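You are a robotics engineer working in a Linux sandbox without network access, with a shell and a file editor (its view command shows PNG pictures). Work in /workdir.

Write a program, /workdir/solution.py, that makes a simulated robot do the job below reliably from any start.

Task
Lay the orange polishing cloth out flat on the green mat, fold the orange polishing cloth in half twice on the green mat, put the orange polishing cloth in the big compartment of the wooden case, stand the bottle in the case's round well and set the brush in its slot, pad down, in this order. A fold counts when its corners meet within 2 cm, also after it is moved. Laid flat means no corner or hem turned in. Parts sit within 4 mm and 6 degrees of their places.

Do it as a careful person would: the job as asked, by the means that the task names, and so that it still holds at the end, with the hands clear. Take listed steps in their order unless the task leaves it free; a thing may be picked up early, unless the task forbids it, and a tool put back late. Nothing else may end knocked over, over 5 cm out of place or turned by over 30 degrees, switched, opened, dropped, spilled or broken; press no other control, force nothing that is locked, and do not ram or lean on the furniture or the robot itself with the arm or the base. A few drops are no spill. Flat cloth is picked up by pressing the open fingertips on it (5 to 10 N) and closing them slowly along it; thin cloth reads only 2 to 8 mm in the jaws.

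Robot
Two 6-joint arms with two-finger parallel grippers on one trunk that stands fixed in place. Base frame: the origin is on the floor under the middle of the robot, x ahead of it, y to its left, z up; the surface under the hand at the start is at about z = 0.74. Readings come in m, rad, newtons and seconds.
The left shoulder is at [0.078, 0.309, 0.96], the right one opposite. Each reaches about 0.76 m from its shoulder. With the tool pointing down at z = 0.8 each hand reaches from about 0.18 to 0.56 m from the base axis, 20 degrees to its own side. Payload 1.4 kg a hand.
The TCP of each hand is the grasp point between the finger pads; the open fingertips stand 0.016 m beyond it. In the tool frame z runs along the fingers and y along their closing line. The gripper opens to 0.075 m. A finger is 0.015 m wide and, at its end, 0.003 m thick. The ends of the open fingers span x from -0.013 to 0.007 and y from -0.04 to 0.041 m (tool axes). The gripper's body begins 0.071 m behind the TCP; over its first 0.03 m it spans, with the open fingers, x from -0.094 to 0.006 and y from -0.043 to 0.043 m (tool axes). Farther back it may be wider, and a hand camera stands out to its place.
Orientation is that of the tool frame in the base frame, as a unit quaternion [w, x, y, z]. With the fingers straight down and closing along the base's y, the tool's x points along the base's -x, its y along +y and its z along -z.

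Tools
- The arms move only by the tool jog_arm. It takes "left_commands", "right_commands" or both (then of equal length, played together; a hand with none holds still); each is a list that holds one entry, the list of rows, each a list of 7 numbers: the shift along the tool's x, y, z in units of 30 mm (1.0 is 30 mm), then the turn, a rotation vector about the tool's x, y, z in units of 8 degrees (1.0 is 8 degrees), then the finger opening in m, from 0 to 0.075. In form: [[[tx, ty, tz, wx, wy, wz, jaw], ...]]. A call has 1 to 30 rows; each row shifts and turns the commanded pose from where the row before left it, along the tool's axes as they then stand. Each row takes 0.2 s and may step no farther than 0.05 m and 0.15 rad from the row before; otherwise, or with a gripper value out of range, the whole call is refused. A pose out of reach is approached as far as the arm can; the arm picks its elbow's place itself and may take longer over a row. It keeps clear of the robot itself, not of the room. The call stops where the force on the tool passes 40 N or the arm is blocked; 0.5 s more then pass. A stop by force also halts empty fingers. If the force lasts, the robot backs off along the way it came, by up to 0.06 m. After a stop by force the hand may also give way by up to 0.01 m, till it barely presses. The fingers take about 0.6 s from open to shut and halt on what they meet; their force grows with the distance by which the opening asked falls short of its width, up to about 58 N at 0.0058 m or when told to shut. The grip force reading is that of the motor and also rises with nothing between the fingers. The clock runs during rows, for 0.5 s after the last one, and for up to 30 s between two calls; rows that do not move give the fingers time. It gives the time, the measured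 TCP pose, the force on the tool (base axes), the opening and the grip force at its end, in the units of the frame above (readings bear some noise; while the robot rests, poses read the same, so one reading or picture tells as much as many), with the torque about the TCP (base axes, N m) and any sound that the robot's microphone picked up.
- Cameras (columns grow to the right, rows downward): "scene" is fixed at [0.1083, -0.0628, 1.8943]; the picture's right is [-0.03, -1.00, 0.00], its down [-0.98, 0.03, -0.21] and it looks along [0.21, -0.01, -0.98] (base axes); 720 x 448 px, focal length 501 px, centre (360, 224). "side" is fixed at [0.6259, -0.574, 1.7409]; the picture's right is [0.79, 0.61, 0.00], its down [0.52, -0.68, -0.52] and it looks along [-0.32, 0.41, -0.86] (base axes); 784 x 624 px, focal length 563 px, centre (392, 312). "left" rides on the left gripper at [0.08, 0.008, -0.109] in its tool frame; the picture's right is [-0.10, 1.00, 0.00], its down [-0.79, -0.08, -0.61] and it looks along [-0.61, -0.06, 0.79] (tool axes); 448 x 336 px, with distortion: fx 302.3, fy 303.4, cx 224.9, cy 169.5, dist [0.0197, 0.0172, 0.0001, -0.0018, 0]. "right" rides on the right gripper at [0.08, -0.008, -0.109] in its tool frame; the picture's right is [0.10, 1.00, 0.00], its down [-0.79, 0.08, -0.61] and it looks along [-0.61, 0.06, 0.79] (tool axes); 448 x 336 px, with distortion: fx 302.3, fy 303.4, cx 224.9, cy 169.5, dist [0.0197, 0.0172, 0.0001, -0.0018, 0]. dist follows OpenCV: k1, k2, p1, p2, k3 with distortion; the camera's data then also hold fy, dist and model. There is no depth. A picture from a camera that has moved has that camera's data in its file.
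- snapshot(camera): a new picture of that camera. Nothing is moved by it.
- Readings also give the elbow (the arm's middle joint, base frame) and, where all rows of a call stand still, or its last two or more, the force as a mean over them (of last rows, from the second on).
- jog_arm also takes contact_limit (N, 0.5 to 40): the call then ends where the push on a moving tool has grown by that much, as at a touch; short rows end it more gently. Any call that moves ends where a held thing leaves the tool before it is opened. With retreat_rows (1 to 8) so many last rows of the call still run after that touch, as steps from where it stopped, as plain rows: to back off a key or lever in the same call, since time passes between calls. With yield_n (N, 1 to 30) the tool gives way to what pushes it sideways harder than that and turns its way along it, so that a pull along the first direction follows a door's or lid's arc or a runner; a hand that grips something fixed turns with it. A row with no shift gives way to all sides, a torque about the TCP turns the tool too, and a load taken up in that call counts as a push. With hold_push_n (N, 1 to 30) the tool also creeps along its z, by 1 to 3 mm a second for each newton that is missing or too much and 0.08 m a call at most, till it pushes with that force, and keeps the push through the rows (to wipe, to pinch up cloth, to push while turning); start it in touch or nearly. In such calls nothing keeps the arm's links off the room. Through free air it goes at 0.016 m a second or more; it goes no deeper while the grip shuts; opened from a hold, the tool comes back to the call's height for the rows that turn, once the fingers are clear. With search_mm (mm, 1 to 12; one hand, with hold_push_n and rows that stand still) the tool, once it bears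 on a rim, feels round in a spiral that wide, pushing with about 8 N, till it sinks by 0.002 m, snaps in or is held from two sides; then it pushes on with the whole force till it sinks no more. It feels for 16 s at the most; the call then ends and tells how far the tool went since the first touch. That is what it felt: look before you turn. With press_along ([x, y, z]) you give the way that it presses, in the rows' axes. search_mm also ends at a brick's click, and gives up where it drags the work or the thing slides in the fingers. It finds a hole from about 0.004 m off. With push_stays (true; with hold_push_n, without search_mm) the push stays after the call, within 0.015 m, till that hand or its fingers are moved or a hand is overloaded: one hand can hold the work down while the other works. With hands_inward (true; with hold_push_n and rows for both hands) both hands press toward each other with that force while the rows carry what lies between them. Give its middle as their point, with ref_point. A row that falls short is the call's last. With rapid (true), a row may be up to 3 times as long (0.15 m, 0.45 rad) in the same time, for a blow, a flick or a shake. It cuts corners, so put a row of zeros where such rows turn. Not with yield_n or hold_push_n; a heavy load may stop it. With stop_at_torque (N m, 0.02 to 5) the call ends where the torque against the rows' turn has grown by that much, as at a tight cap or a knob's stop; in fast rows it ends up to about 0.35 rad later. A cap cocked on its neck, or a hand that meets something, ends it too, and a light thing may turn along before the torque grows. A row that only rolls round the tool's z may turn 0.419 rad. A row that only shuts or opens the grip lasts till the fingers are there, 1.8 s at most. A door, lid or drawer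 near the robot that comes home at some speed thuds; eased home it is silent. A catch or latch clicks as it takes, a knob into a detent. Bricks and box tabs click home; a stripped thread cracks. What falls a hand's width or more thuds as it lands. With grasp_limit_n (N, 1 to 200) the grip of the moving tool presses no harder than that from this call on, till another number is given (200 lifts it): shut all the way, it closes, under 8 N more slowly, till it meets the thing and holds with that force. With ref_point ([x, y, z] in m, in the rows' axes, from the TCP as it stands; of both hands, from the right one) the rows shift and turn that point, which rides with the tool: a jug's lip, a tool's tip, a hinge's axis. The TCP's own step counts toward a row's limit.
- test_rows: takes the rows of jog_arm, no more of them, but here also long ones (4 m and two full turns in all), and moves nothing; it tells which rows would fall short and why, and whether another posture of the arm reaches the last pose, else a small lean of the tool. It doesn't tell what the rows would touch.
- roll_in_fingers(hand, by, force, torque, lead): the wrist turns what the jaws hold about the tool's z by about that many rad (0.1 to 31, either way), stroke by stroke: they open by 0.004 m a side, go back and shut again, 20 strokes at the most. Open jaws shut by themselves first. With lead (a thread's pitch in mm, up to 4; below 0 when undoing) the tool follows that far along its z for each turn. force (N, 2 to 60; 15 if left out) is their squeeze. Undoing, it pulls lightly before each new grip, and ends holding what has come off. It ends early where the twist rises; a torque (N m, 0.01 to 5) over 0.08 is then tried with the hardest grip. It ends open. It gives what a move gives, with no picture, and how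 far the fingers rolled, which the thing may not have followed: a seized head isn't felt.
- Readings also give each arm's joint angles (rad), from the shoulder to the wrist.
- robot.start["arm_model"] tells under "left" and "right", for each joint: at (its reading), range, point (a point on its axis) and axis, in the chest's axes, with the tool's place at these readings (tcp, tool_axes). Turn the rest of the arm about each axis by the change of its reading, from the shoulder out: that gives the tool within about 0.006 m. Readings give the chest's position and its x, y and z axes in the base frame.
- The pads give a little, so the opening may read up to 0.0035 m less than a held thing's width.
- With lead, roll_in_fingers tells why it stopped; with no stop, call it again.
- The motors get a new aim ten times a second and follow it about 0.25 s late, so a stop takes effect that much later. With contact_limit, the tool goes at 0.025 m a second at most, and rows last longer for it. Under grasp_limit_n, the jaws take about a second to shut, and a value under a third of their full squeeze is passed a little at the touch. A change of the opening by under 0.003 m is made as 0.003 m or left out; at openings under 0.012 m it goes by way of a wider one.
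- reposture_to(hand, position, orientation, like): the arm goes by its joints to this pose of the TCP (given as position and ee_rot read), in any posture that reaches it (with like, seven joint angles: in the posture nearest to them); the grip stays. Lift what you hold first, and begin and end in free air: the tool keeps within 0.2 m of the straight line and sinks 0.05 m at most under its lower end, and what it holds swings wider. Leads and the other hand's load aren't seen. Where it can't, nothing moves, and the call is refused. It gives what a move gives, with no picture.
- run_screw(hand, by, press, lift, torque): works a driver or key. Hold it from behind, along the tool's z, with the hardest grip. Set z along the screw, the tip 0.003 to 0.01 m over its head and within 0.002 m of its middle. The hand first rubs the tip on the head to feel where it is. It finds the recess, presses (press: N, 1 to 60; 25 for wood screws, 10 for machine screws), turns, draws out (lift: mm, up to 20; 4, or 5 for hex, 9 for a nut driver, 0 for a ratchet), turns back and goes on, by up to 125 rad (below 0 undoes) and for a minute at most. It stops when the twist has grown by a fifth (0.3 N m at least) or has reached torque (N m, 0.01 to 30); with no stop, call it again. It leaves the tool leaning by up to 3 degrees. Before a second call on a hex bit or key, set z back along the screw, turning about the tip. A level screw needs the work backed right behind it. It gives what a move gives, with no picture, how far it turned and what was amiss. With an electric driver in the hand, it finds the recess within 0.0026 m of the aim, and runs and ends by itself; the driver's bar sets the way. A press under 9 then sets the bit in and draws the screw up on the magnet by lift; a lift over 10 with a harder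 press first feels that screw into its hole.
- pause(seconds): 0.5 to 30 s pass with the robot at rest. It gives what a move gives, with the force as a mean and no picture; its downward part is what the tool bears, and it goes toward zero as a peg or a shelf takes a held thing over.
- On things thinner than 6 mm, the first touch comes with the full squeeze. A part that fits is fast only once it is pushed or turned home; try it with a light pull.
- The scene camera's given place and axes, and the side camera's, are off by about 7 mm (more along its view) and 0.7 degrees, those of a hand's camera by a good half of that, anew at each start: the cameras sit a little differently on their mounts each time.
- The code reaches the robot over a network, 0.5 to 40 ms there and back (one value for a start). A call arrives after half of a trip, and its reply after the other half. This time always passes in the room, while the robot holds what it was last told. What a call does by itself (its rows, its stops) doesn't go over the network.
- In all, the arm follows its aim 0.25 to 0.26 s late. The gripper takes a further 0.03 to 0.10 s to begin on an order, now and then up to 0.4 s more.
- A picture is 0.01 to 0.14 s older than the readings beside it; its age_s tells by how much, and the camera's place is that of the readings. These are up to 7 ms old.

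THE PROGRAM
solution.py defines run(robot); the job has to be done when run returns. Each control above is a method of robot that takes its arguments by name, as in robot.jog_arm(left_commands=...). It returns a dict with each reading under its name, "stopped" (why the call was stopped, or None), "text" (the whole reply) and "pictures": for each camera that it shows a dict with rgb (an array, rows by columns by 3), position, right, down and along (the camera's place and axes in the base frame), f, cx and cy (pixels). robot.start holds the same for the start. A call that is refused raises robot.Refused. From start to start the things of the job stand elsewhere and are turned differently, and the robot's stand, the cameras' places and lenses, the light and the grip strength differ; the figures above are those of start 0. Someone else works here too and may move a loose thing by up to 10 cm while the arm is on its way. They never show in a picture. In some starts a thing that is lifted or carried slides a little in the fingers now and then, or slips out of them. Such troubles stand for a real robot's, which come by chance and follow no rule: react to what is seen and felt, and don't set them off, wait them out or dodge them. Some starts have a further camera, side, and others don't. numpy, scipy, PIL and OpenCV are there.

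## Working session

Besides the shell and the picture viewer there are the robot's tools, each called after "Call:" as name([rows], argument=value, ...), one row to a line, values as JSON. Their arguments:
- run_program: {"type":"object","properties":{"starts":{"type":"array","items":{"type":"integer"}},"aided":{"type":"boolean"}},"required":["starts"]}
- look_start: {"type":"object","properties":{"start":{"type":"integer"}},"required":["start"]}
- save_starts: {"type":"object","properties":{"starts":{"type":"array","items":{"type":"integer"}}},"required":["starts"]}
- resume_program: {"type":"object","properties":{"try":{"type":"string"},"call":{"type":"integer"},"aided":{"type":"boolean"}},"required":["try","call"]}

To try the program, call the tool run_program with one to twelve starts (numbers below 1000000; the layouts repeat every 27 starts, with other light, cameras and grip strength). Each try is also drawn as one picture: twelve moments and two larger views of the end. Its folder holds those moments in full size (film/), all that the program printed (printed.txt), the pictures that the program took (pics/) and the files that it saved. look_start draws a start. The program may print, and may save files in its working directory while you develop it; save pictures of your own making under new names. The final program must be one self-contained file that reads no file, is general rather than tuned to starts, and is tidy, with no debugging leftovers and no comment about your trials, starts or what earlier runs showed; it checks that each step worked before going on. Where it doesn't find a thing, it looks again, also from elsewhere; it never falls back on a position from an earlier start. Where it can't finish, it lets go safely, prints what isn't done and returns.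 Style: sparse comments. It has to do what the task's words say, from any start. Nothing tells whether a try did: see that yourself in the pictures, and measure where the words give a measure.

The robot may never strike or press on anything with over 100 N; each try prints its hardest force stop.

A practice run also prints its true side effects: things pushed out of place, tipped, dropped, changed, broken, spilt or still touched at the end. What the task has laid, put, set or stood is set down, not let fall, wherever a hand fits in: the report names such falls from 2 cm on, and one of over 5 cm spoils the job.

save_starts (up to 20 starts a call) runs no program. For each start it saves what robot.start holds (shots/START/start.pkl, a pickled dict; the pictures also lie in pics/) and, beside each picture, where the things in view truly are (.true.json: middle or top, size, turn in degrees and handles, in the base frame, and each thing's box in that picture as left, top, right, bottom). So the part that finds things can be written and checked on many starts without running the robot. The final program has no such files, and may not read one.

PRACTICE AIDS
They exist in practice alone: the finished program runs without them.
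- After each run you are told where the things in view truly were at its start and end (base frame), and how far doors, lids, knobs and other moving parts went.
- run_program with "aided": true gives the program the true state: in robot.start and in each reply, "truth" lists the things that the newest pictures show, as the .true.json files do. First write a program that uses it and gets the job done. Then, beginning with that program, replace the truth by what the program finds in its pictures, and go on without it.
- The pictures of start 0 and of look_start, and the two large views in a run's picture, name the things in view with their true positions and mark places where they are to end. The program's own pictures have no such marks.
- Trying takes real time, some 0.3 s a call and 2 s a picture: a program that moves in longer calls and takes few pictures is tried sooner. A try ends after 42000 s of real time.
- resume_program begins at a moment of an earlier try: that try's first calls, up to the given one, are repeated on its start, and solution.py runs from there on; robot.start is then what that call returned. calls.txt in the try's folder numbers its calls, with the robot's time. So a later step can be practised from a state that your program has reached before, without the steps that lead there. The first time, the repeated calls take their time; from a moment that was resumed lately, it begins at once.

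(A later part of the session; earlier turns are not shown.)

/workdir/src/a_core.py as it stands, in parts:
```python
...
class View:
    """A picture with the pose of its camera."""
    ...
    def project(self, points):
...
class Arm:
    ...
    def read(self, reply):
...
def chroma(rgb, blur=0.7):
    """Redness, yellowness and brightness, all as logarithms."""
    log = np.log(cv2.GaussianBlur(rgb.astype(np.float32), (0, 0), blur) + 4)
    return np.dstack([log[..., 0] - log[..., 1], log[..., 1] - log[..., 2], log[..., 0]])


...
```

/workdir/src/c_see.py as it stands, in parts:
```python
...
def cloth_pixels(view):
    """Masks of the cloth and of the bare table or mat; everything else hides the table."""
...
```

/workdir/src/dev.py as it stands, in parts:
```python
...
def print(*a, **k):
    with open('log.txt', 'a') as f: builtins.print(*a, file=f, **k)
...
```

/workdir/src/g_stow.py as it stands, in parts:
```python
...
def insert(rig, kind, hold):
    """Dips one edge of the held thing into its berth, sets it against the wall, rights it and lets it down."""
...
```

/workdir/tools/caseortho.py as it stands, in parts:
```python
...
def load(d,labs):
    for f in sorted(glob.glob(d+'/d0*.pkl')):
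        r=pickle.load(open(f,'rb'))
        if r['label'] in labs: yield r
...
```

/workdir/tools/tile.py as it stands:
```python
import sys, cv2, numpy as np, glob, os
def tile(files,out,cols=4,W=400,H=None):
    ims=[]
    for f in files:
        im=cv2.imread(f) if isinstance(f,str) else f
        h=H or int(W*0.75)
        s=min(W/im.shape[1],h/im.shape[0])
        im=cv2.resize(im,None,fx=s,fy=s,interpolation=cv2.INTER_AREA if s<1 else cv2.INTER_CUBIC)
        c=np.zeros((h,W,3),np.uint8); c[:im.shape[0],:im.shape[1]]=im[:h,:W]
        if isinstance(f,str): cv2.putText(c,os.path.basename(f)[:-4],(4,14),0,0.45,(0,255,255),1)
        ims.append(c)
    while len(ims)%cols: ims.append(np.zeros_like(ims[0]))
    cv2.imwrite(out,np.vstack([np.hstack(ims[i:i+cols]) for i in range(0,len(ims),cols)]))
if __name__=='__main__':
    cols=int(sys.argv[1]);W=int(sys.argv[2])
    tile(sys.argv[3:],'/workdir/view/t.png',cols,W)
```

```bash
cd /workdir && sed -n '/^def chroma/,/^class Mat/p' src/a_core.py && cat tools/drawshape.py | head -20 && cat > /tmp/m1.py <<'EOF'
import sys,glob,pickle,numpy as np,cv2
sys.path.insert(0,'/workdir/tools')
exec(''.join(open(f'/workdir/src/{p}.py').read() for p in ('a_core','b_hands','c_see')))
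def mk(d):
    v=View.__new__(View); v.__dict__.update(d); return v
ims=[]
for f in sorted(glob.glob('/workdir/runs/060_start17/d0*.pkl')):
    r=pickle.load(open(f,'rb'))
    if r['label']=='PACKED':
        for d in r['views']:
            v=mk(d); c,b=cloth_pixels(v); ch=chroma(v.rgb)-v.wood
            u=v.project(np.array(r['truth']['wooden case']['centre'])[None])[0].astype(int)
            s=(slice(max(0,u[1]-110),u[1]+110),slice(max(0,u[0]-140),u[0]+140)) if v.rgb.shape[0]>336 else (slice(0,336),slice(0,448))
            o=v.rgb.copy(); o[c]=(255,0,255); o[b]=(0,200,0)
            ims.append(np.vstack([cv2.resize(x[s],(448,336)) for x in (v.rgb,o)]))
            for name,P in (('cloth',[0.49,0.295,0.756]),('rim',[0.485,0.385,0.771]),('rim2',[0.572,0.3,0.771]),('brush',[0.449,0.432,0.775])):
                uv=v.project(np.array([P])+[0.004,0.003,0])[0].astype(int)
                if 0<=uv[0]<v.rgb.shape[1] and 0<=uv[1]<v.rgb.shape[0]: print(name,ch[uv[1],uv[0]].round(2),end=' ')
            print()
cv2.imwrite('/workdir/view/t.png',np.hstack(ims)[...,::-1])
EOF
python3 /tmp/m1.py
```

```text
def chroma(rgb, blur=0.7):
    """Redness, yellowness and brightness, all as logarithms."""
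    log = np.log(cv2.GaussianBlur(rgb.astype(np.float32), (0, 0), blur) + 4)
    return np.dstack([log[..., 0] - log[..., 1], log[..., 1] - log[..., 2], log[..., 0]])


def mat_edge(view):
    """Sub-pixel points where the mat meets the bare table."""
    green, light, mask = greenness(view.rgb)
    mask = cv2.morphologyEx(mask.astype(np.uint8), cv2.MORPH_OPEN, np.ones((3, 3), np.uint8))
    steps = np.arange(-5, 5.01, 0.5)
    found = [np.zeros((0, 2))]
    for c in cv2.findContours(mask, cv2.RETR_EXTERNAL, cv2.CHAIN_APPROX_NONE)[0]:
        if cv2.contourArea(c) < 300:
            continue
        c = c[:, 0].astype(float)
        t = unit(np.roll(c, -4, 0) - np.roll(c, 4, 0))
        out = np.c_[-t[:, 1], t[:, 0]]
        P = c[:, None] + out[:, None] * steps[:, None]
        G, L = (ndi.map_coordinates(a, [P[..., 1], P[..., 0]], order=1) for a in (green, light))
        good = (G[:, 0] > 0.05) & (G[:, -1] < -0.04) & (G[:, -1] > -0.19) & (L.min(1) > 0.65 * L[:, 0])
        D = G * L
        f = (D - D[:, -1:]) / (D[:, :1] - D[:, -1:] + 1e-6)
        i, n = np.maximum(np.argmax(f < 0.5, 1), 1), np.arange(len(c))
        k = steps[i - 1] + 0.5 * (f[n, i - 1] - 0.5) / (f[n, i - 1] - f[n, i] + 1e-6)
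        found.append((c + out * k[:, None])[good][::3])
    return np.vstack(found)


class Mat:
import sys,pickle,glob,json,os
sys.path.insert(0,'/workdir/tools')
from tile import tile
src=''.join(open(f'/workdir/src/{p}.py').read() for p in os.environ.get('PARTS','a_core b_hands c_see').split())
exec(compile(src,'all','exec'))
def mkview(d):
    v=View.__new__(View);v.__dict__.update(d);return v
def draw(sh,view,own=None,text='',W=300,n=4,half=None):
    g=sh.grid
    im=np.ascontiguousarray(view.sample(view.rgb,g.points())[::-1,::-1,::-1].astype(np.uint8))
    N=len(im)-1
    px=lambda p:tuple(int(round(16*x)) for x in (N-g.cell(p))[::-1])
    if sh.area>=0.001:
        for p,s in zip(sh.ring[::2],sh.sure[::2]): cv2.circle(im,px(p),0,(255,255,255) if s else (255,0,0),-1,8,4)
    if own is not None:
        for p in own: cv2.circle(im,px(p),40,(0,0,0) if p[2]<0.745 else (255,0,255),-1,8,4)
    for c in sh.corners[:n]:
        for u in c.sides: cv2.line(im,px(c.xy),px(c.xy+u*0.02),(0,255,255),1,8,4)
        cv2.putText(im,'%.1f'%c.cost,tuple(x//16 for x in px(c.xy-c.inward*0.015)),0,0.42,(255,255,0),1)
    if half and sh.area>=0.001:
cloth [0.27 0.07 0.19] rim [ 0.02 -0.23 -0.51] rim2 [ 0.04 -0.19 -0.81] brush [ 0.07  0.1  -0.04] 
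cloth [0.41 0.46 0.2 ] rim [ 0.13 -0.11 -0.56] rim2 [ 0.05 -0.18 -0.65] brush [0.07 0.13 0.04] 
cloth [0.35 0.36 0.18] rim [ 0.08 -0.2  -0.34] rim2 [-0.21 -0.42 -1.32] brush [ 0.04  0.03 -0.1 ] 
```

View /workdir/view/t.png

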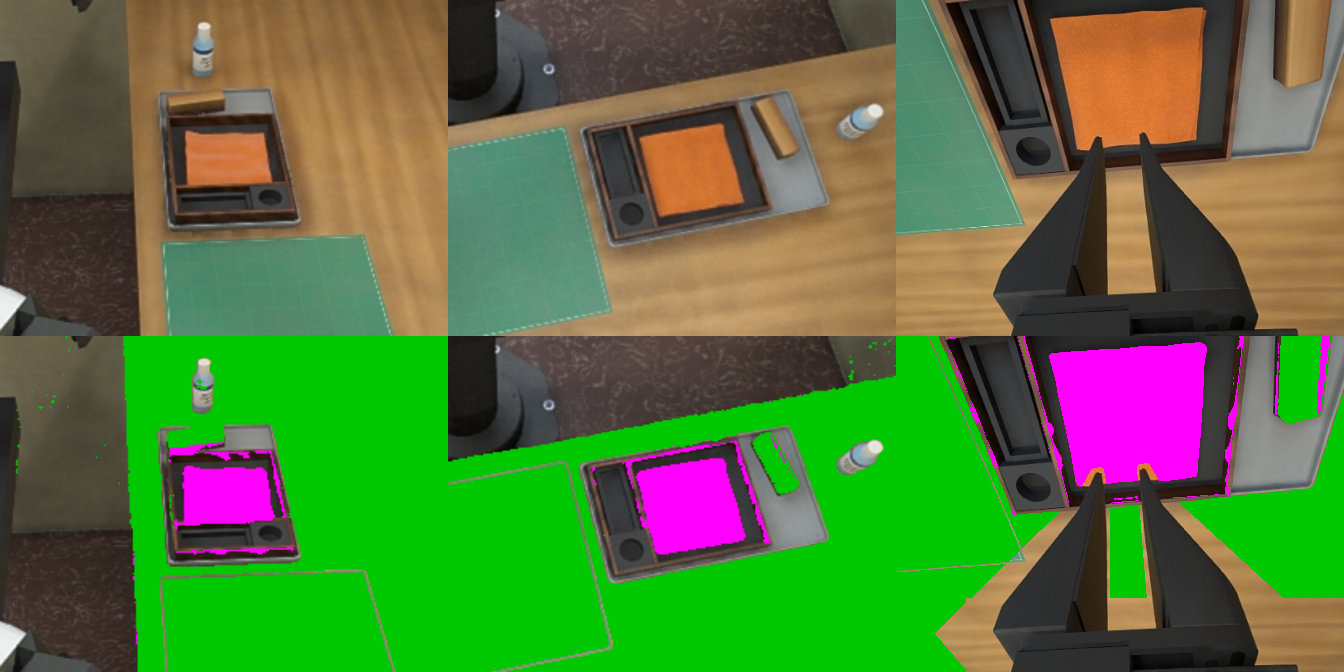

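```bash
cd /workdir && wc -l src/[a-g]_*.py src/dev.py && cat src/a_core.py src/b_hands.py
```

```text
  588 src/a_core.py
  168 src/b_hands.py
  122 src/c_see.py
  246 src/d_spread.py
  132 src/e_fold.py
  191 src/f_things.py
  237 src/g_stow.py
   91 src/dev.py
 1775 total
"""Spread, fold and pack the polishing cloth, then stow the bottle and the brush."""
import re
from itertools import chain, product

import cv2
import numpy as np
from scipy import ndimage as ndi
from scipy.spatial import ConvexHull
from scipy.spatial.transform import Rotation

TABLE = 0.74
MAT_HALF = np.array([0.15, 0.18])
OPEN = 0.075
TIP = 0.016
UP = np.array([0.0, 0.0, 1.0])
DOWN = np.diag([-1.0, 1.0, -1.0])


class Failed(Exception):
    pass


class Slipped(Failed):
    pass


# ---------------------------------------------------------------- geometry

def rot(v):
    return cv2.Rodrigues(np.array(v, float))[0]


def rotvec(R):
    return Rotation.from_matrix(R).as_rotvec()


def norm(v):
    return float(np.linalg.norm(v))


def unit(v):
    v = np.asarray(v, float)
    return v / (np.linalg.norm(v, axis=-1, keepdims=True) + 1e-12)


def heading(v):
    return float(np.arctan2(v[1], v[0]))


def way(angle):
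    return np.array([np.cos(angle), np.sin(angle)])


def wrap(angle, period=2 * np.pi):
    return (angle + period / 2) % period - period / 2


def at(xy, height=0.0):
    return np.array([xy[0], xy[1], TABLE + height])


def tool(yaw, tilt=0.0, lean=0.0):
    """Fingers down, closing across `yaw`; tilt swings them towards `yaw`, lean to its left."""
    return rot([0, 0, yaw]) @ rot([lean, 0, 0]) @ rot([0, -tilt, 0]) @ DOWN


def blend(a, b, t):
    return a[0] + (b[0] - a[0]) * t, a[1] @ rot(rotvec(a[1].T @ b[1]) * t)


class View:
    """A picture with the pose of its camera."""

    def __init__(self, pic):
        self.rgb = np.asarray(pic["rgb"])
        self.pos = np.array(pic["position"], float)
        axes = np.array([pic["right"], pic["down"], pic["along"]], float).T
        self.R = Rotation.from_matrix(axes).as_matrix()
        self.K = np.array([[pic["f"], 0, pic["cx"] - 0.5],
                           [0, pic.get("fy", pic["f"]), pic["cy"] - 0.5], [0, 0, 1]], float)
        self.dist = np.array(pic.get("dist", np.zeros(5)), float)
        self.hidden = np.zeros(self.rgb.shape[:2], np.uint8)

    def hide(self, points):
        hull = cv2.convexHull(np.round(self.project(points)).astype(np.int32))
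        cv2.fillConvexPoly(self.hidden, hull, 1)
        cv2.polylines(self.hidden, [hull], True, 1, 4)

    def tones(self, pixels):
        tones = chroma(self.rgb, 0.6 * pixels) * np.float32([2, 1.5, 1])
        return np.where(self.hidden[..., None], np.nan, tones)

    def rays(self, uv):
        uv = np.asarray(uv, float).reshape(-1, 1, 2)
        flat = cv2.undistortPoints(uv, self.K, self.dist).reshape(-1, 2)
        return unit(np.c_[flat, np.ones(len(flat))])

    def hit(self, uv, height=0.0):
        d = self.rays(uv) @ self.R.T
        return self.pos + d * ((TABLE + height - self.pos[2]) / np.minimum(d[:, 2], -1e-3))[:, None]

    def project(self, points):
        c = (np.asarray(points, float) - self.pos) @ self.R
        z = np.maximum(c[..., 2], 1e-3)
        x, y = np.clip(c[..., 0] / z, -3, 3), np.clip(c[..., 1] / z, -3, 3)
        k1, k2, p1, p2, k3 = self.dist
        r2 = np.minimum(x * x + y * y, 1.5)
        gain = 1 + r2 * (k1 + r2 * (k2 + r2 * k3))
        u = x * gain + 2 * p1 * x * y + p2 * (r2 + 2 * x * x)
        v = y * gain + p1 * (r2 + 2 * y * y) + 2 * p2 * x * y
        uv = np.stack([u * self.K[0, 0] + self.K[0, 2], v * self.K[1, 1] + self.K[1, 2]], -1)
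        uv[c[..., 2] < 1e-3] = -1e4
        return uv

    def sample(self, image, points, fill=0.0):
        """Values of `image` where these 3-D points (a 2-D array of them) appear."""
        uv = self.project(points).astype(np.float32)
        return cv2.remap(image.astype(np.float32), uv[..., 0], uv[..., 1], cv2.INTER_LINEAR,
                         borderValue=(fill,) * 4)


class Grid:
    """A square raster on the table: rows run along x, columns along y."""

    def __init__(self, centre, half, step):
        self.step = step
        self.origin = np.array(centre[:2], float) - half
        n = int(round(2 * half / step)) + 1
        self.xy = self.origin + np.stack(np.mgrid[:n, :n], -1) * step

    def points(self, height=0.0):
        return np.dstack([self.xy, np.full(self.xy.shape[:2], TABLE + height)])

    def cell(self, xy):
        return (np.asarray(xy, float)[..., :2] - self.origin) / self.step

    def value(self, image, xy):
        c = self.cell(xy)
        flat = ndi.map_coordinates(image.astype(np.float32), c.reshape(-1, 2).T, order=1)
        return flat.reshape(c.shape[:-1])


# ---------------------------------------------------------------- arms

REST = np.array([0, 0, np.pi / 2, np.pi / 2, np.pi / 2, 0])
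LOW = np.array([-2.58, -1.53, 0.50, -1.535, 0.035, -2.059])
HIGH = np.array([2.58, 2.05, 3.05, 1.535, 3.106, 2.059])
WRIST = np.array([-0.044, 0, -0.1663])
FINGERTIPS = np.array([[0.0056, -0.0396, TIP], [0.0056, 0.0396, TIP]])
FINGER = [np.array([(x, y, z) for z, low, high, thick in part for x in (low, high) for y in (0, thick)]) for part in (
    ((TIP, -0.013, 0.007, 0.004), (-0.005, -0.02, 0.008, 0.008)),
    ((-0.005, -0.02, 0.008, 0.008), (-0.07, -0.04, 0.02, 0.03)))]
SAG = np.radians([0, 0.033, 0.06, 0.22, 0.2, 0])
STIFFNESS = np.array([80, 80, 80, 10, 10, 10])
PLAY = np.radians([0, 0, 0, 0.08, 0.14, 0])
# base shift and tilt, six joint zeros, camera shift and turn
PRIOR = np.array([0.014, 0.012, 0.003, 0.004, 0.014, 0.012, 0.008, 0.01, 0.035, 0.025, 0.06,
                  0.006, 0.004, 0.007, 0.007, 0.005, 0.005])


class Arm:
    """Kinematics of one arm, as read from the motors and as calibrated against the mat."""

    def __init__(self, side, start):
        self.side = side
        self.sign = s = 1 if side == "left" else -1
        self.base = np.array([0.06, 0.3 * s])
        self.pivots = np.array([[0.06, 0, 0.9191], [0.08, 0, 0.96], [0.08, 0, 1.224], [0.325, 0, 1.284],
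                                [0.3645, 0, 1.21], [0.325, 0, 1.1747]]) + [0, 0.3 * s, 0]
        self.axes = np.array([[0, 0, -s], [0, 1, 0], [0, 1, 0], [0, 1, 0], [s, 0, 0], [0, 0, s]], float)
        self.rest_tcp = np.array([0.281, 0.3 * s, 1.0437])
        self.lens = np.array([0.0802, 0.0078, -0.1102] if s > 0 else [0.0792, -0.0067, -0.1089])
        self.lens_axes = rot(np.radians([-28.45, -31.36, 91.71] if s > 0 else [-30.55, -27.72, 81.04]))
        self.error = np.zeros(len(PRIOR))
        self.jaw = OPEN
        self.holding = 0.0
        self.body = 0.0
        self.read(start)
        self.command = self.reading

    def read(self, reply):
        w, x, y, z = reply[self.side + "_ee_rot"]
        self.reading = (np.array(reply[self.side + "_position"], float),
                        Rotation.from_quat([x, y, z, w]).as_matrix())
        self.q = np.array(reply[self.side + "_joint angles"], float)[[0, 1, 3, 4, 5, 6]]
        self.width = reply[self.side + "_grip_width"]
        self.grip = reply[self.side + "_grasp_force"]
        self.force = np.array(reply.get(self.side + "_mean force", reply[self.side + "_wrist_force"]), float)

    def chain(self, q, R=np.eye(3), t=np.zeros(3)):
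        pivots, axes = np.zeros((6, 3)), np.zeros((6, 3))
        for i, (o, a) in enumerate(zip(self.pivots, self.axes)):
            pivots[i], axes[i] = R @ o + t, R @ a
            turn = rot(a * (q[i] - REST[i]))
            R, t = R @ turn, t + R @ (o - turn @ o)
        return (R @ self.rest_tcp + t, R @ DOWN), pivots, axes

    def joints(self, pose):
        """Joint angles for a pose, and how far (rad) they stay inside their ranges."""
        p, R = pose
        w = p + R @ WRIST - [*self.base, 0.96]
        yaw = np.arctan2(w[1], w[0])
        M = rot([0, 0, -yaw]) @ R @ DOWN
        pitch, swing = np.arctan2(M[0, 2], M[2, 2]), np.arcsin(np.clip(-M[1, 2], -1, 1))
        roll = np.arctan2(M[1, 0], M[1, 1])
        r, z = np.hypot(w[0], w[1]) - 0.02 + 0.074 * np.sin(pitch), w[2] + 0.074 * np.cos(pitch)
        upper, fore = 0.264, np.hypot(0.245, 0.06)
        c = (r * r + z * z - upper ** 2 - fore ** 2) / (2 * upper * fore)
        bend = np.arccos(np.clip(c, -1, 1))
        shoulder = np.arctan2(r, z) - np.arctan2(fore * np.sin(bend), upper + fore * np.cos(bend))
        elbow = bend - np.arctan2(0.245, 0.06)
        s = self.sign
        q = np.array([-s * yaw, shoulder, elbow, pitch - shoulder - elbow, s * swing, s * roll]) + REST
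        return q, min(((q - LOW) * [1, 1, 0.4, 1, 1, 1]).min(), (HIGH - q).min()) - 10 * max(c - 1, 0)

    def true_chain(self, q):
        (p, R), o, a = self.chain(q)
        wrist = p + R @ WRIST
        masses = np.array([1.2, 1.0, 0.45, 0.4, 0.35, 0.75])
        centres = np.array([(o[1] + o[2]) / 2, (o[2] + o[3]) / 2, o[3], (o[3] + wrist) / 2, wrist,
                            p + R @ [-0.035, 0, -0.09]])
        load = np.zeros(6)
        for i, first in ((1, 0), (2, 1), (3, 3), (4, 4)):
            arm = masses[first:] @ (centres[first:] - o[i])
            load[i] = 9.81 * (a[i, 1] * arm[0] - a[i, 0] * arm[1])
        e = self.error
        tilt = rot([e[3], e[4], 0])
        q = q + e[5:11] + SAG * load + PLAY * np.tanh(load / 0.1)
        return self.chain(q, tilt, e[:3] + self.pivots[0] - tilt @ self.pivots[0])

    def true(self, pose):
        """Where the tool really is when the motors read `pose`."""
        q = self.joints(pose)[0]
        (p0, R0), (p1, R1) = self.chain(q)[0], self.true_chain(q)[0]
        return p1 + pose[0] - p0, R1 @ rot(rotvec(R0.T @ pose[1]))

    def nominal(self, pose):
        guess = pose
        for _ in range(3):
            p, R = self.true(guess)
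            guess = guess[0] + pose[0] - p, rot(rotvec(pose[1] @ R.T @ guess[1]))
        return guess

    def margin(self, pose):
        rough = self.joints(pose)[1]
        return self.joints(self.nominal(pose))[1] if -0.3 < rough < 0.35 else rough

    @property
    def pose(self):
        return self.true(self.reading)

    @property
    def aim(self):
        return self.true(self.command)

    def pressing(self, pose, newtons, point=(0, 0, TIP)):
        """The command under which this point of the tool at `pose` bears straight down with this force."""
        q = self.joints(self.nominal(pose))[0]
        (p, R), o, a = self.chain(q)
        return self.chain(q - newtons * np.cross(a, p + R @ point - o)[:, 2] / STIFFNESS)[0]

    def bearing(self, xy):
        return heading(np.asarray(xy)[:2] - self.base)

    def camera(self, pose):
        e = self.error
        return pose[0] + pose[1] @ (self.lens + e[11:14]), pose[1] @ self.lens_axes @ rot(e[14:])

    def place(self, view):
        """Gives a hand picture the true pose of its camera."""
        if not hasattr(view, "reading"):
            R = view.R @ self.lens_axes.T
            view.reading = (view.pos - R @ self.lens, R)
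        view.tool = self.true(view.reading)
        view.pos, view.R = self.camera(view.tool)
        return view

    def calibrate(self, views, mat):
        edges = [(v, v.rays(uv)) for v in views for uv in [mat_edge(v)] if len(uv) > 10]
        tips = find_fingertips(views)
        if len(edges) < 4:
            return False
        loose = np.linalg.inv(np.diag(np.repeat([0.0004, 0.0012], 3) ** 2))
        for k in range(12):
            H, g = np.diag(1 / PRIOR ** 2), -self.error / PRIOR ** 2
            misses = []
            for view, rays in edges:
                self.place(view)
                r, J = mat.misfit(view.pos, view.R, rays)
                misses.append(np.abs(r))
                _, o, a = self.true_chain(self.joints(view.reading)[0])
                o, a = np.vstack([o[0], o[0], o]), np.vstack([np.eye(3)[:2], a])
                T = np.zeros((6, len(PRIOR)))
                T[:3, :3], T[:3, 3:11], T[3:, 3:11] = np.eye(3), np.cross(a, view.pos - o).T, a.T
                T[:3, 11:14], T[3:, 14:] = view.tool[1], view.R
                Jw = J / (1.44 * (1 + (r / max(1.0, 30 * 0.5 ** k)) ** 2))[:, None]
                keep = T.T @ loose @ np.linalg.inv(loose + J.T @ Jw)
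                H += keep @ J.T @ Jw @ T
                g -= keep @ Jw.T @ r
            for tip, ray in zip(FINGERTIPS, tips):
                axes = self.lens_axes @ rot(self.error[14:])
                c = axes.T @ (tip - self.lens - self.error[11:14])
                P = np.array([[1, 0, -c[0] / c[2]], [0, 1, -c[1] / c[2]]]) / c[2] / 0.0018
                J = np.zeros((2, len(PRIOR)))
                J[:, 11:14], J[:, 14:] = -P @ axes.T, P @ np.cross(np.eye(3), c)
                r = (c[:2] / c[2] - ray[:2] / ray[2]) / 0.0018
                w = 1 / (1 + (norm(r) / max(4.0, 100 * 0.5 ** k)) ** 2)
                H += w * J.T @ J
                g -= w * J.T @ r
            self.error = self.error + np.linalg.solve(H, g)
        for view in views:
            self.place(view)
        self.fit = np.median(np.concatenate(misses))
        return self.fit < 0.8


def find_fingertips(views):
    light = np.median([v.rgb.astype(np.float32).sum(2) for v in views], 0)
    found = []
    for left in (90, 250):
        patch = light[85:190, left:left + 110]
        dark = cv2.resize(patch, None, fx=4, fy=4) < np.percentile(patch, [3, 60]).mean()
        v, u = np.nonzero(largest(dark))
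        top = v < v.min() + 6
        found.append([(u[top].mean() + 0.5) / 4 - 0.5 + left, v.min() / 4 + 84.5])
    return views[0].rays(found)


def largest(mask):
    labels, count = ndi.label(mask)
    return labels == np.argmax(np.bincount(labels[mask])) if count else mask


# ---------------------------------------------------------------- the mat

def greenness(rgb, blur=0.8):
    im = cv2.GaussianBlur(rgb.astype(np.float32), (0, 0), blur)
    light = im.sum(2) + 10
    green = (im[..., 1] - im[..., 0]) / light
    return green, light, (green > 0.03) & (im[..., 1] > im[..., 2]) & (light > 120)


def chroma(rgb, blur=0.7):
    """Redness, yellowness and brightness, all as logarithms."""
    log = np.log(cv2.GaussianBlur(rgb.astype(np.float32), (0, 0), blur) + 4)
    return np.dstack([log[..., 0] - log[..., 1], log[..., 1] - log[..., 2], log[..., 0]])


def mat_edge(view):
    """Sub-pixel points where the mat meets the bare table."""
    green, light, mask = greenness(view.rgb)
    mask = cv2.morphologyEx(mask.astype(np.uint8), cv2.MORPH_OPEN, np.ones((3, 3), np.uint8))
    steps = np.arange(-5, 5.01, 0.5)
    found = [np.zeros((0, 2))]
    for c in cv2.findContours(mask, cv2.RETR_EXTERNAL, cv2.CHAIN_APPROX_NONE)[0]:
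        if cv2.contourArea(c) < 300:
            continue
        c = c[:, 0].astype(float)
        t = unit(np.roll(c, -4, 0) - np.roll(c, 4, 0))
        out = np.c_[-t[:, 1], t[:, 0]]
        P = c[:, None] + out[:, None] * steps[:, None]
        G, L = (ndi.map_coordinates(a, [P[..., 1], P[..., 0]], order=1) for a in (green, light))
        good = (G[:, 0] > 0.05) & (G[:, -1] < -0.04) & (G[:, -1] > -0.19) & (L.min(1) > 0.65 * L[:, 0])
< truncated lines 374-465 >
...ems()}
                 for i in range(max(len(own) for own in plan.values()))]
        resumed = 0
        while steps:
            rows, reached = {arm: [] for arm in plan}, []
            done = 0
            while done < len(steps) and len(reached) < 30:
                parts = 1
                for arm, ((p, R), _) in steps[done].items():
                    p0, R0 = arm.command
                    parts = max(parts, np.ceil(max(norm(p - p0) / 0.048, norm(rotvec(R0.T @ R)) / 0.145)))
                for arm, (pose, arm.jaw) in steps[done].items():
                    (p0, R0), (p, R) = arm.command, blend(arm.command, pose, 1 / parts)
                    row = np.r_[R0.T @ (p - p0) / 0.03, np.degrees(rotvec(R0.T @ R)) / 8]
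                    rows[arm].append([*np.where(np.abs(row) < 1e-6, 0, row).tolist(), float(arm.jaw)])
                    arm.command = p, R
                reached.append(done)
                done += parts == 1
            reply = self.robot.jog_arm(**{arm.side + "_commands": [rows[arm]] for arm in plan}, **options)
            self.text = reply["text"]  # DEV
            short = bool(reply["stopped"]) or "out of reach" in reply["text"]
            for arm in self.arms:
                arm.read(reply)
                if arm in plan and short:
                    arm.command = arm.reading
            for arm in self.arms:
                if arm.holding and arm.width < arm.holding:
                    arm.holding = 0.0
                    raise Slipped("the %s hand lost its hold" % arm.side)
            if short:
                row = re.search(r"row (\d+)", str(reply["stopped"]))
                resumed += 1
                if "left the tool" not in str(reply["stopped"]) or resumed > 3:
                    return False
                done = reached[min(int(row.group(1)) if row else 1, len(reached)) - 1]
            steps = steps[done:]
        return True

    def move(self, goals, speed=0.2, jaw=None, rest=0, **options):
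        """Takes each arm through its list of true poses, all in step, on straight lines."""
        goals = {arm: [poses] if isinstance(poses, tuple) else poses for arm, poses in goals.items()}
        plan = {arm: [] for arm in goals}
        last = {arm: arm.aim for arm in goals}
        for i in range(max(len(poses) for poses in goals.values())):
            ends = {arm: poses[min(i, len(poses) - 1)] for arm, poses in goals.items()}
            count = max(max(norm(ends[a][0] - last[a][0]) / (0.2 * min(speed, 0.21)),
                            norm(rotvec(last[a][1].T @ ends[a][1])) / min(0.125, speed)) for a in goals)
            count = max(1, int(np.ceil(count)))
            for arm in goals:
                width = arm.jaw if jaw is None else jaw
                plan[arm] += [(arm.nominal(blend(last[arm], ends[arm], (k + 1) / count)), width)
                              for k in range(count)]
            last = ends
        for steps in plan.values():
            steps += steps[-1:] * rest
        return self.send(plan, **options)

    def swing(self, goals, jaw=None, rest=1):
        """Like move, but through free air by the joints, so that no pose on the way is out of reach."""
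        spans = {arm: (arm.joints(arm.command)[0], arm.joints(arm.nominal(pose))[0]) for arm, pose in goals.items()}
        count = 1
        for arm, (q0, q1) in spans.items():
            poses = [arm.chain(q0 + (q1 - q0) * t)[0] for t in np.linspace(0, 1, 9)]
            for (p0, R0), (p1, R1) in zip(poses, poses[1:]):
                count = max(count, int(np.ceil(8 * max(norm(p1 - p0) / 0.045, norm(rotvec(R0.T @ R1)) / 0.14))))
        plan = {}
        for arm, (q0, q1) in spans.items():
            q1 = np.clip(q1, LOW + 0.02, HIGH - 0.02)
            plan[arm] = [(arm.chain(q0 + (q1 - q0) * min(k + 1, count) / count)[0], arm.jaw if jaw is None else jaw)
                         for k in range(count + rest)]
        return self.send(plan)

    def grip(self, arms, jaw, rows=1, **options):
        return self.send({arm: [(arm.command, arm.jaw + (jaw - arm.jaw) * (k + 1) / rows) for k in range(rows)]
                          for arm in arms}, **options)

    def look(self, camera):
        name = camera.side if isinstance(camera, Arm) else camera
        view = View(self.robot.snapshot(camera=name)["pictures"][name])
        view.wood = self.wood.get(name)
        if isinstance(camera, Arm):
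            camera.place(view)
            view.hidden[262:, 70:] = 1
            for side, part in product((1, -1), FINGER):
                view.hide(view.tool[0] + ((part + [0, camera.width / 2, 0]) * [1, side, 1]) @ view.tool[1].T)
        elif self.fixed[name] is not None:
            view.pos, view.R = self.fixed[name]
        return view

    def overview(self):
        return [self.look(name) for name in self.fixed]

    def home(self, arm):
        return np.array([0.27, 0.42 * arm.sign, 0.98]), tool(0.45 * arm.sign, 0.1)

    def park(self, *arms):
        self.swing({arm: self.home(arm) for arm in arms or self.arms})

    def survey_poses(self, arm, count):
        """Well spread poses from which the hand camera sees the edges of the mat."""
        options = []
        for yaw, tilt, lean, far in product(np.linspace(-1.2, 1.2, 9), np.linspace(-0.4, 0.5, 6),
                                            (-0.35, 0, 0.35), (0.33, 0.40, 0.47)):
            R = tool(arm.bearing(self.mat.centre) + yaw, tilt, lean)
            sight = R @ unit([-0.4, 0, 0.9])
            p = at(self.mat.centre) - far * sight - R @ arm.lens
            q, margin = arm.joints((p, R))
            if margin > 0.1 and sight[2] < -0.6 and p[2] > 0.9 and p[0] > 0.24 and p[1] * arm.sign > -0.14:
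                options.append((q * [2, 1.5, 1.5, 1, 1.5, 0.7], (p, R)))
        chosen = [min(options, key=lambda o: o[0][5])]
        while len(chosen) < count:
            chosen.append(max(options, key=lambda o: min(norm(o[0] - c[0]) for c in chosen)))
        return [pose for _, pose in sorted(chosen, key=lambda o: o[0][5])]

    def calibrate(self):
        self.park()
        views = self.overview()
        self.mat = find_mat(views)
        for name, view in zip(self.fixed, views):
            self.mat.align(view)
            self.fixed[name] = view.pos, view.R
            self.wood[name] = self.mat.table_colour([view])
        for arm in self.arms:
            views = []
            for count in (8, 13):
                for pose in self.survey_poses(arm, count):
                    self.swing({arm: pose})
                    views.append(self.look(arm))
                if arm.calibrate(views, self.mat):
                    break
            else:
                raise Failed("the %s hand's camera does not agree with the mat" % arm.side)
            self.wood[arm.side] = self.mat.table_colour(views)
            self.park(arm)


# ---------------------------------------------------------------- fingertips on the table

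POINT = np.array([0.005, 0, TIP])
HULL = np.array([[0.115, 0.03, -0.085], [0.115, -0.03, -0.085], [-0.094, 0.043, -0.071],
                 [-0.094, -0.043, -0.071], [0.006, 0.043, -0.071], [0.006, -0.043, -0.071]])
BALLS = np.array([[-0.01, 0, -0.035, 0.028], [-0.045, 0, -0.1, 0.055], [-0.045, 0, -0.165, 0.067],
                  [-0.05, 0, -0.23, 0.065], [0.085, 0, -0.11, 0.035]])
ROLL = 1.8
GAP = 0.046


def tipped(xy, height, R):
    """The pose that puts the fingertips at this place."""
    return at(xy, height) - R @ POINT, R


def tip(arm):
    p, R = arm.pose
    return p + R @ POINT - at([0, 0])


def facing(R):
    """The yaw of an orientation, whatever its lean."""
    axis = np.cross(R[:, 2], -UP)
    upright = rot(unit(axis) * np.arctan2(norm(axis), -R[2, 2])) @ R
    return heading(-upright[:, 0])


def clear(rig, pose):
    """Whether the gripper's body and camera keep off the table, the things on it and the trunk."""
    p, R = pose
    hull = p + HULL @ R.T - at([0, 0])
    floor = np.zeros(len(hull))
    for centre, half, top in rig.obstacles:
        floor = np.where((np.abs(hull[:, :2] - centre) < half + 0.02).all(1), np.maximum(floor, top), floor)
    wrist = p + R @ WRIST
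    return (hull[:, 2] - floor).min() > 0.008 and (wrist[0] > 0.22 or wrist[2] > 1.03)


def apart(poses):
    """The gap between the two hands."""
    sets = []
    for arm, (p, R) in poses.items():
        pivots = arm.chain(arm.joints((p, R))[0])[1]
        sets.append((np.vstack([p + BALLS[:, :3] @ R.T, pivots[3], (pivots[2] + pivots[3]) / 2]),
                     np.r_[BALLS[:, 3], 0.053, 0.045]))
    (a, ra), (b, rb) = sets
    return (np.linalg.norm(a[:, None] - b, axis=2) - ra[:, None] - rb).min()


def rollable(arm, xy, yaw):
    return arm.bearing(xy) + np.clip(wrap(yaw - arm.bearing(xy)), -ROLL, ROLL)


def reach(rig, arm, xy, height, yaw, least=0.0, skew=0.0):
    """Fingertips at this place, leaning by `least` or as much more as is needed; `skew` keeps the wrist to its side."""
    out = arm.bearing(xy) - arm.sign * skew
    axis = np.array([np.sin(out), -np.cos(out), 0])
    upright, best = tool(rollable(arm, xy, yaw)), None
    for tilt in np.r_[np.arange(least, 1.45, 0.04), np.arange(least - 0.04, -0.6, -0.04)]:
        pose = tipped(xy, height, rot(tilt * axis) @ upright)
        margin = arm.margin(pose) if clear(rig, pose) else -9
        if margin > 0.12:
            return pose
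        if best is None or margin > best[0]:
            best = margin, pose
    return best[1]


def carry(rig, paths, speed=0.2, least=0.3, skew=0.0, **options):
    """Takes fingertips through waypoints (x, y, height, yaw); `least` and `skew` hold for both hands, or come in pairs."""
    least, skew = (dict(zip(rig.arms, np.broadcast_to(value, 2))) for value in (least, skew))
    last = {arm: np.r_[arm.aim[0] + arm.aim[1] @ POINT - at([0, 0]), facing(arm.aim[1])] for arm in paths}
    tilt = {arm: np.arccos(min(1, -arm.aim[1][2, 2])) for arm in paths}
    goals = {arm: [] for arm in paths}
    for i in range(max(len(path) for path in paths.values())):
        ends = {arm: np.array(path[min(i, len(path) - 1)], float) for arm, path in paths.items()}
        for arm in paths:
            for w in (last[arm], ends[arm]):
                w[3] = rollable(arm, w, w[3])
        count = max(max(norm(ends[a][:3] - last[a][:3]) / (0.2 * speed), abs(ends[a][3] - last[a][3]) / 0.11)
                    for a in paths)
        count = max(1, int(np.ceil(count)))
        for arm, k in product(paths, range(count)):
            w = last[arm] + (ends[arm] - last[arm]) * (k + 1) / count
            tilt[arm] += np.clip(least[arm] - tilt[arm], -0.07, 0.07)
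            goals[arm].append(reach(rig, arm, w[:2], w[2], w[3], tilt[arm], skew[arm]))
        last = ends
    return rig.move(goals, speed=0.21, **options)


def pinch_tool(rig, arm, xy, ridge, slack=0.7, least=0.0, beside=None, flips=(0, np.pi)):
    """An orientation that sets both fingertips down, about `ridge` running between them, or None."""
    out, other = arm.bearing(xy), rig.other(arm)
    options = product(flips, np.linspace(-slack, slack, 2 * int(slack / 0.1) + 1), np.arange(least, 0.66, 0.05))
    options = sorted(options, key=lambda o: 2 * abs(o[1]) + 1.2 * o[2] + 0.3 * abs(wrap(ridge + o[0] + o[1] - out)))
    for margin, (flip, turn, tilt) in product((0.1, 0.04), options):
        yaw = ridge + flip + turn
        if abs(wrap(yaw - out)) < ROLL:
            R = tool(yaw, tilt * np.sign(np.cos(yaw - out)))
            low = tipped(xy, 0, R)
            if (arm.margin(low) > margin and arm.margin(tipped(xy, 0.03, R)) > margin - 0.02 and clear(rig, low)
                    and apart({arm: low, other: beside or other.aim}) > 0.015):
                return R
    return None


def hover(rig, places, gap, height=0.07):
    """Holds each hand over its place so that its camera has the place in sight."""
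    poses = {}
    for arm, (xy, R) in places.items():
        sight = R @ unit([-0.36, 0, 1])
        p = at(xy) - R @ arm.lens
        poses[arm] = p + sight * (TABLE + height - (p + R @ POINT)[2]) / sight[2], R
        if arm.margin(poses[arm]) < 0.02 or not clear(rig, poses[arm]):
            poses[arm] = reach(rig, arm, xy, height, facing(R), np.arccos(min(1, -R[2, 2])))
    return rig.swing(poses, jaw=gap)


def pinch(rig, places, gap=GAP, push=6.0, floor=0.0, rows=4):
    """Each arm presses its open fingertips on the cloth at its (xy, orientation) and shuts them."""
    down = {arm: [tipped(xy, floor + h, R) for h in (0.03, 0.008)] for arm, (xy, R) in places.items()}
    if not rig.move(down, speed=0.12, jaw=gap):
        return False
    rig.send({arm: [(arm.pressing(tipped(xy, floor, R), f), gap) for f in np.linspace(0, push, 4)]
              for arm, (xy, R) in places.items()})
    rig.grip(list(places), 0, rows)
    rig.move({arm: tipped(xy, floor + 0.015, R) for arm, (xy, R) in places.items()}, speed=0.1)
    for arm in places:
        arm.holding = 0.0007 if arm.width > 0.0007 else 0.0
    return all(arm.holding for arm in places)


def let_go(rig, arms, gap=0.025):
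    for arm in arms:
        arm.holding = 0.0
    rig.grip(arms, gap)
    carry(rig, {arm: [[*tip(arm)[:2], max(tip(arm)[2], 0.09), facing(arm.aim[1])]] for arm in arms}, speed=0.15)


def iron(rig, places, gap=GAP + 0.004, shift=(0, 0), push=2.5):
    """Undoes a pinch: the fingertips bear lightly on the cloth and spread it as they open."""
    rig.move({arm: tipped(xy, 0.006, R) for arm, (xy, R) in places.items()}, speed=0.1)
    for arm in places:
        arm.holding = 0.0
    rig.send({arm: [(arm.pressing(tipped(xy + t * np.array(shift), 0, R), push), t * gap)
                    for t in (0, 0, 0.25, 0.5, 0.75, 1, 1)] for arm, (xy, R) in places.items()})
    rig.move({arm: [tipped(xy + shift, h, R) for h in (0.01, 0.04)] for arm, (xy, R) in places.items()}, speed=0.12)


def stroke(rig, strokes):
    """Each arm sets its shut fingertips on the cloth and drags it along its (from, to, force)."""
    tools = {}
    for arm, (start, end, _) in strokes.items():
        far = max(start, end, key=lambda xy: norm(xy - arm.base))
        yaw = arm.bearing(far) - 1.5 * arm.sign * (norm(far - arm.base) > 0.57)
        tools[arm] = reach(rig, arm, far, 0.01, yaw, 0.3)[1]
    rig.swing({arm: reach(rig, arm, strokes[arm][0], 0.06, facing(R), np.arccos(-R[2, 2]))
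               for arm, R in tools.items()}, jaw=0)
    rig.move({arm: [tipped(strokes[arm][0], h, R) for h in (0.03, 0.006)] for arm, R in tools.items()}, speed=0.12)
    count = 1 + int(max(norm(end - start) for start, end, _ in strokes.values()) / 0.01)
    shares = np.r_[0, 0, np.arange(1, count + 1) / count, 1]
    rig.send({arm: [(arm.pressing(tipped(start + (end - start) * t, 0, tools[arm]), push), 0) for t in shares]
              for arm, (start, end, push) in strokes.items()})
    rig.move({arm: [tipped(strokes[arm][1], h, R) for h in (0.01, 0.03)] for arm, R in tools.items()}, speed=0.12)
    rig.park()
```

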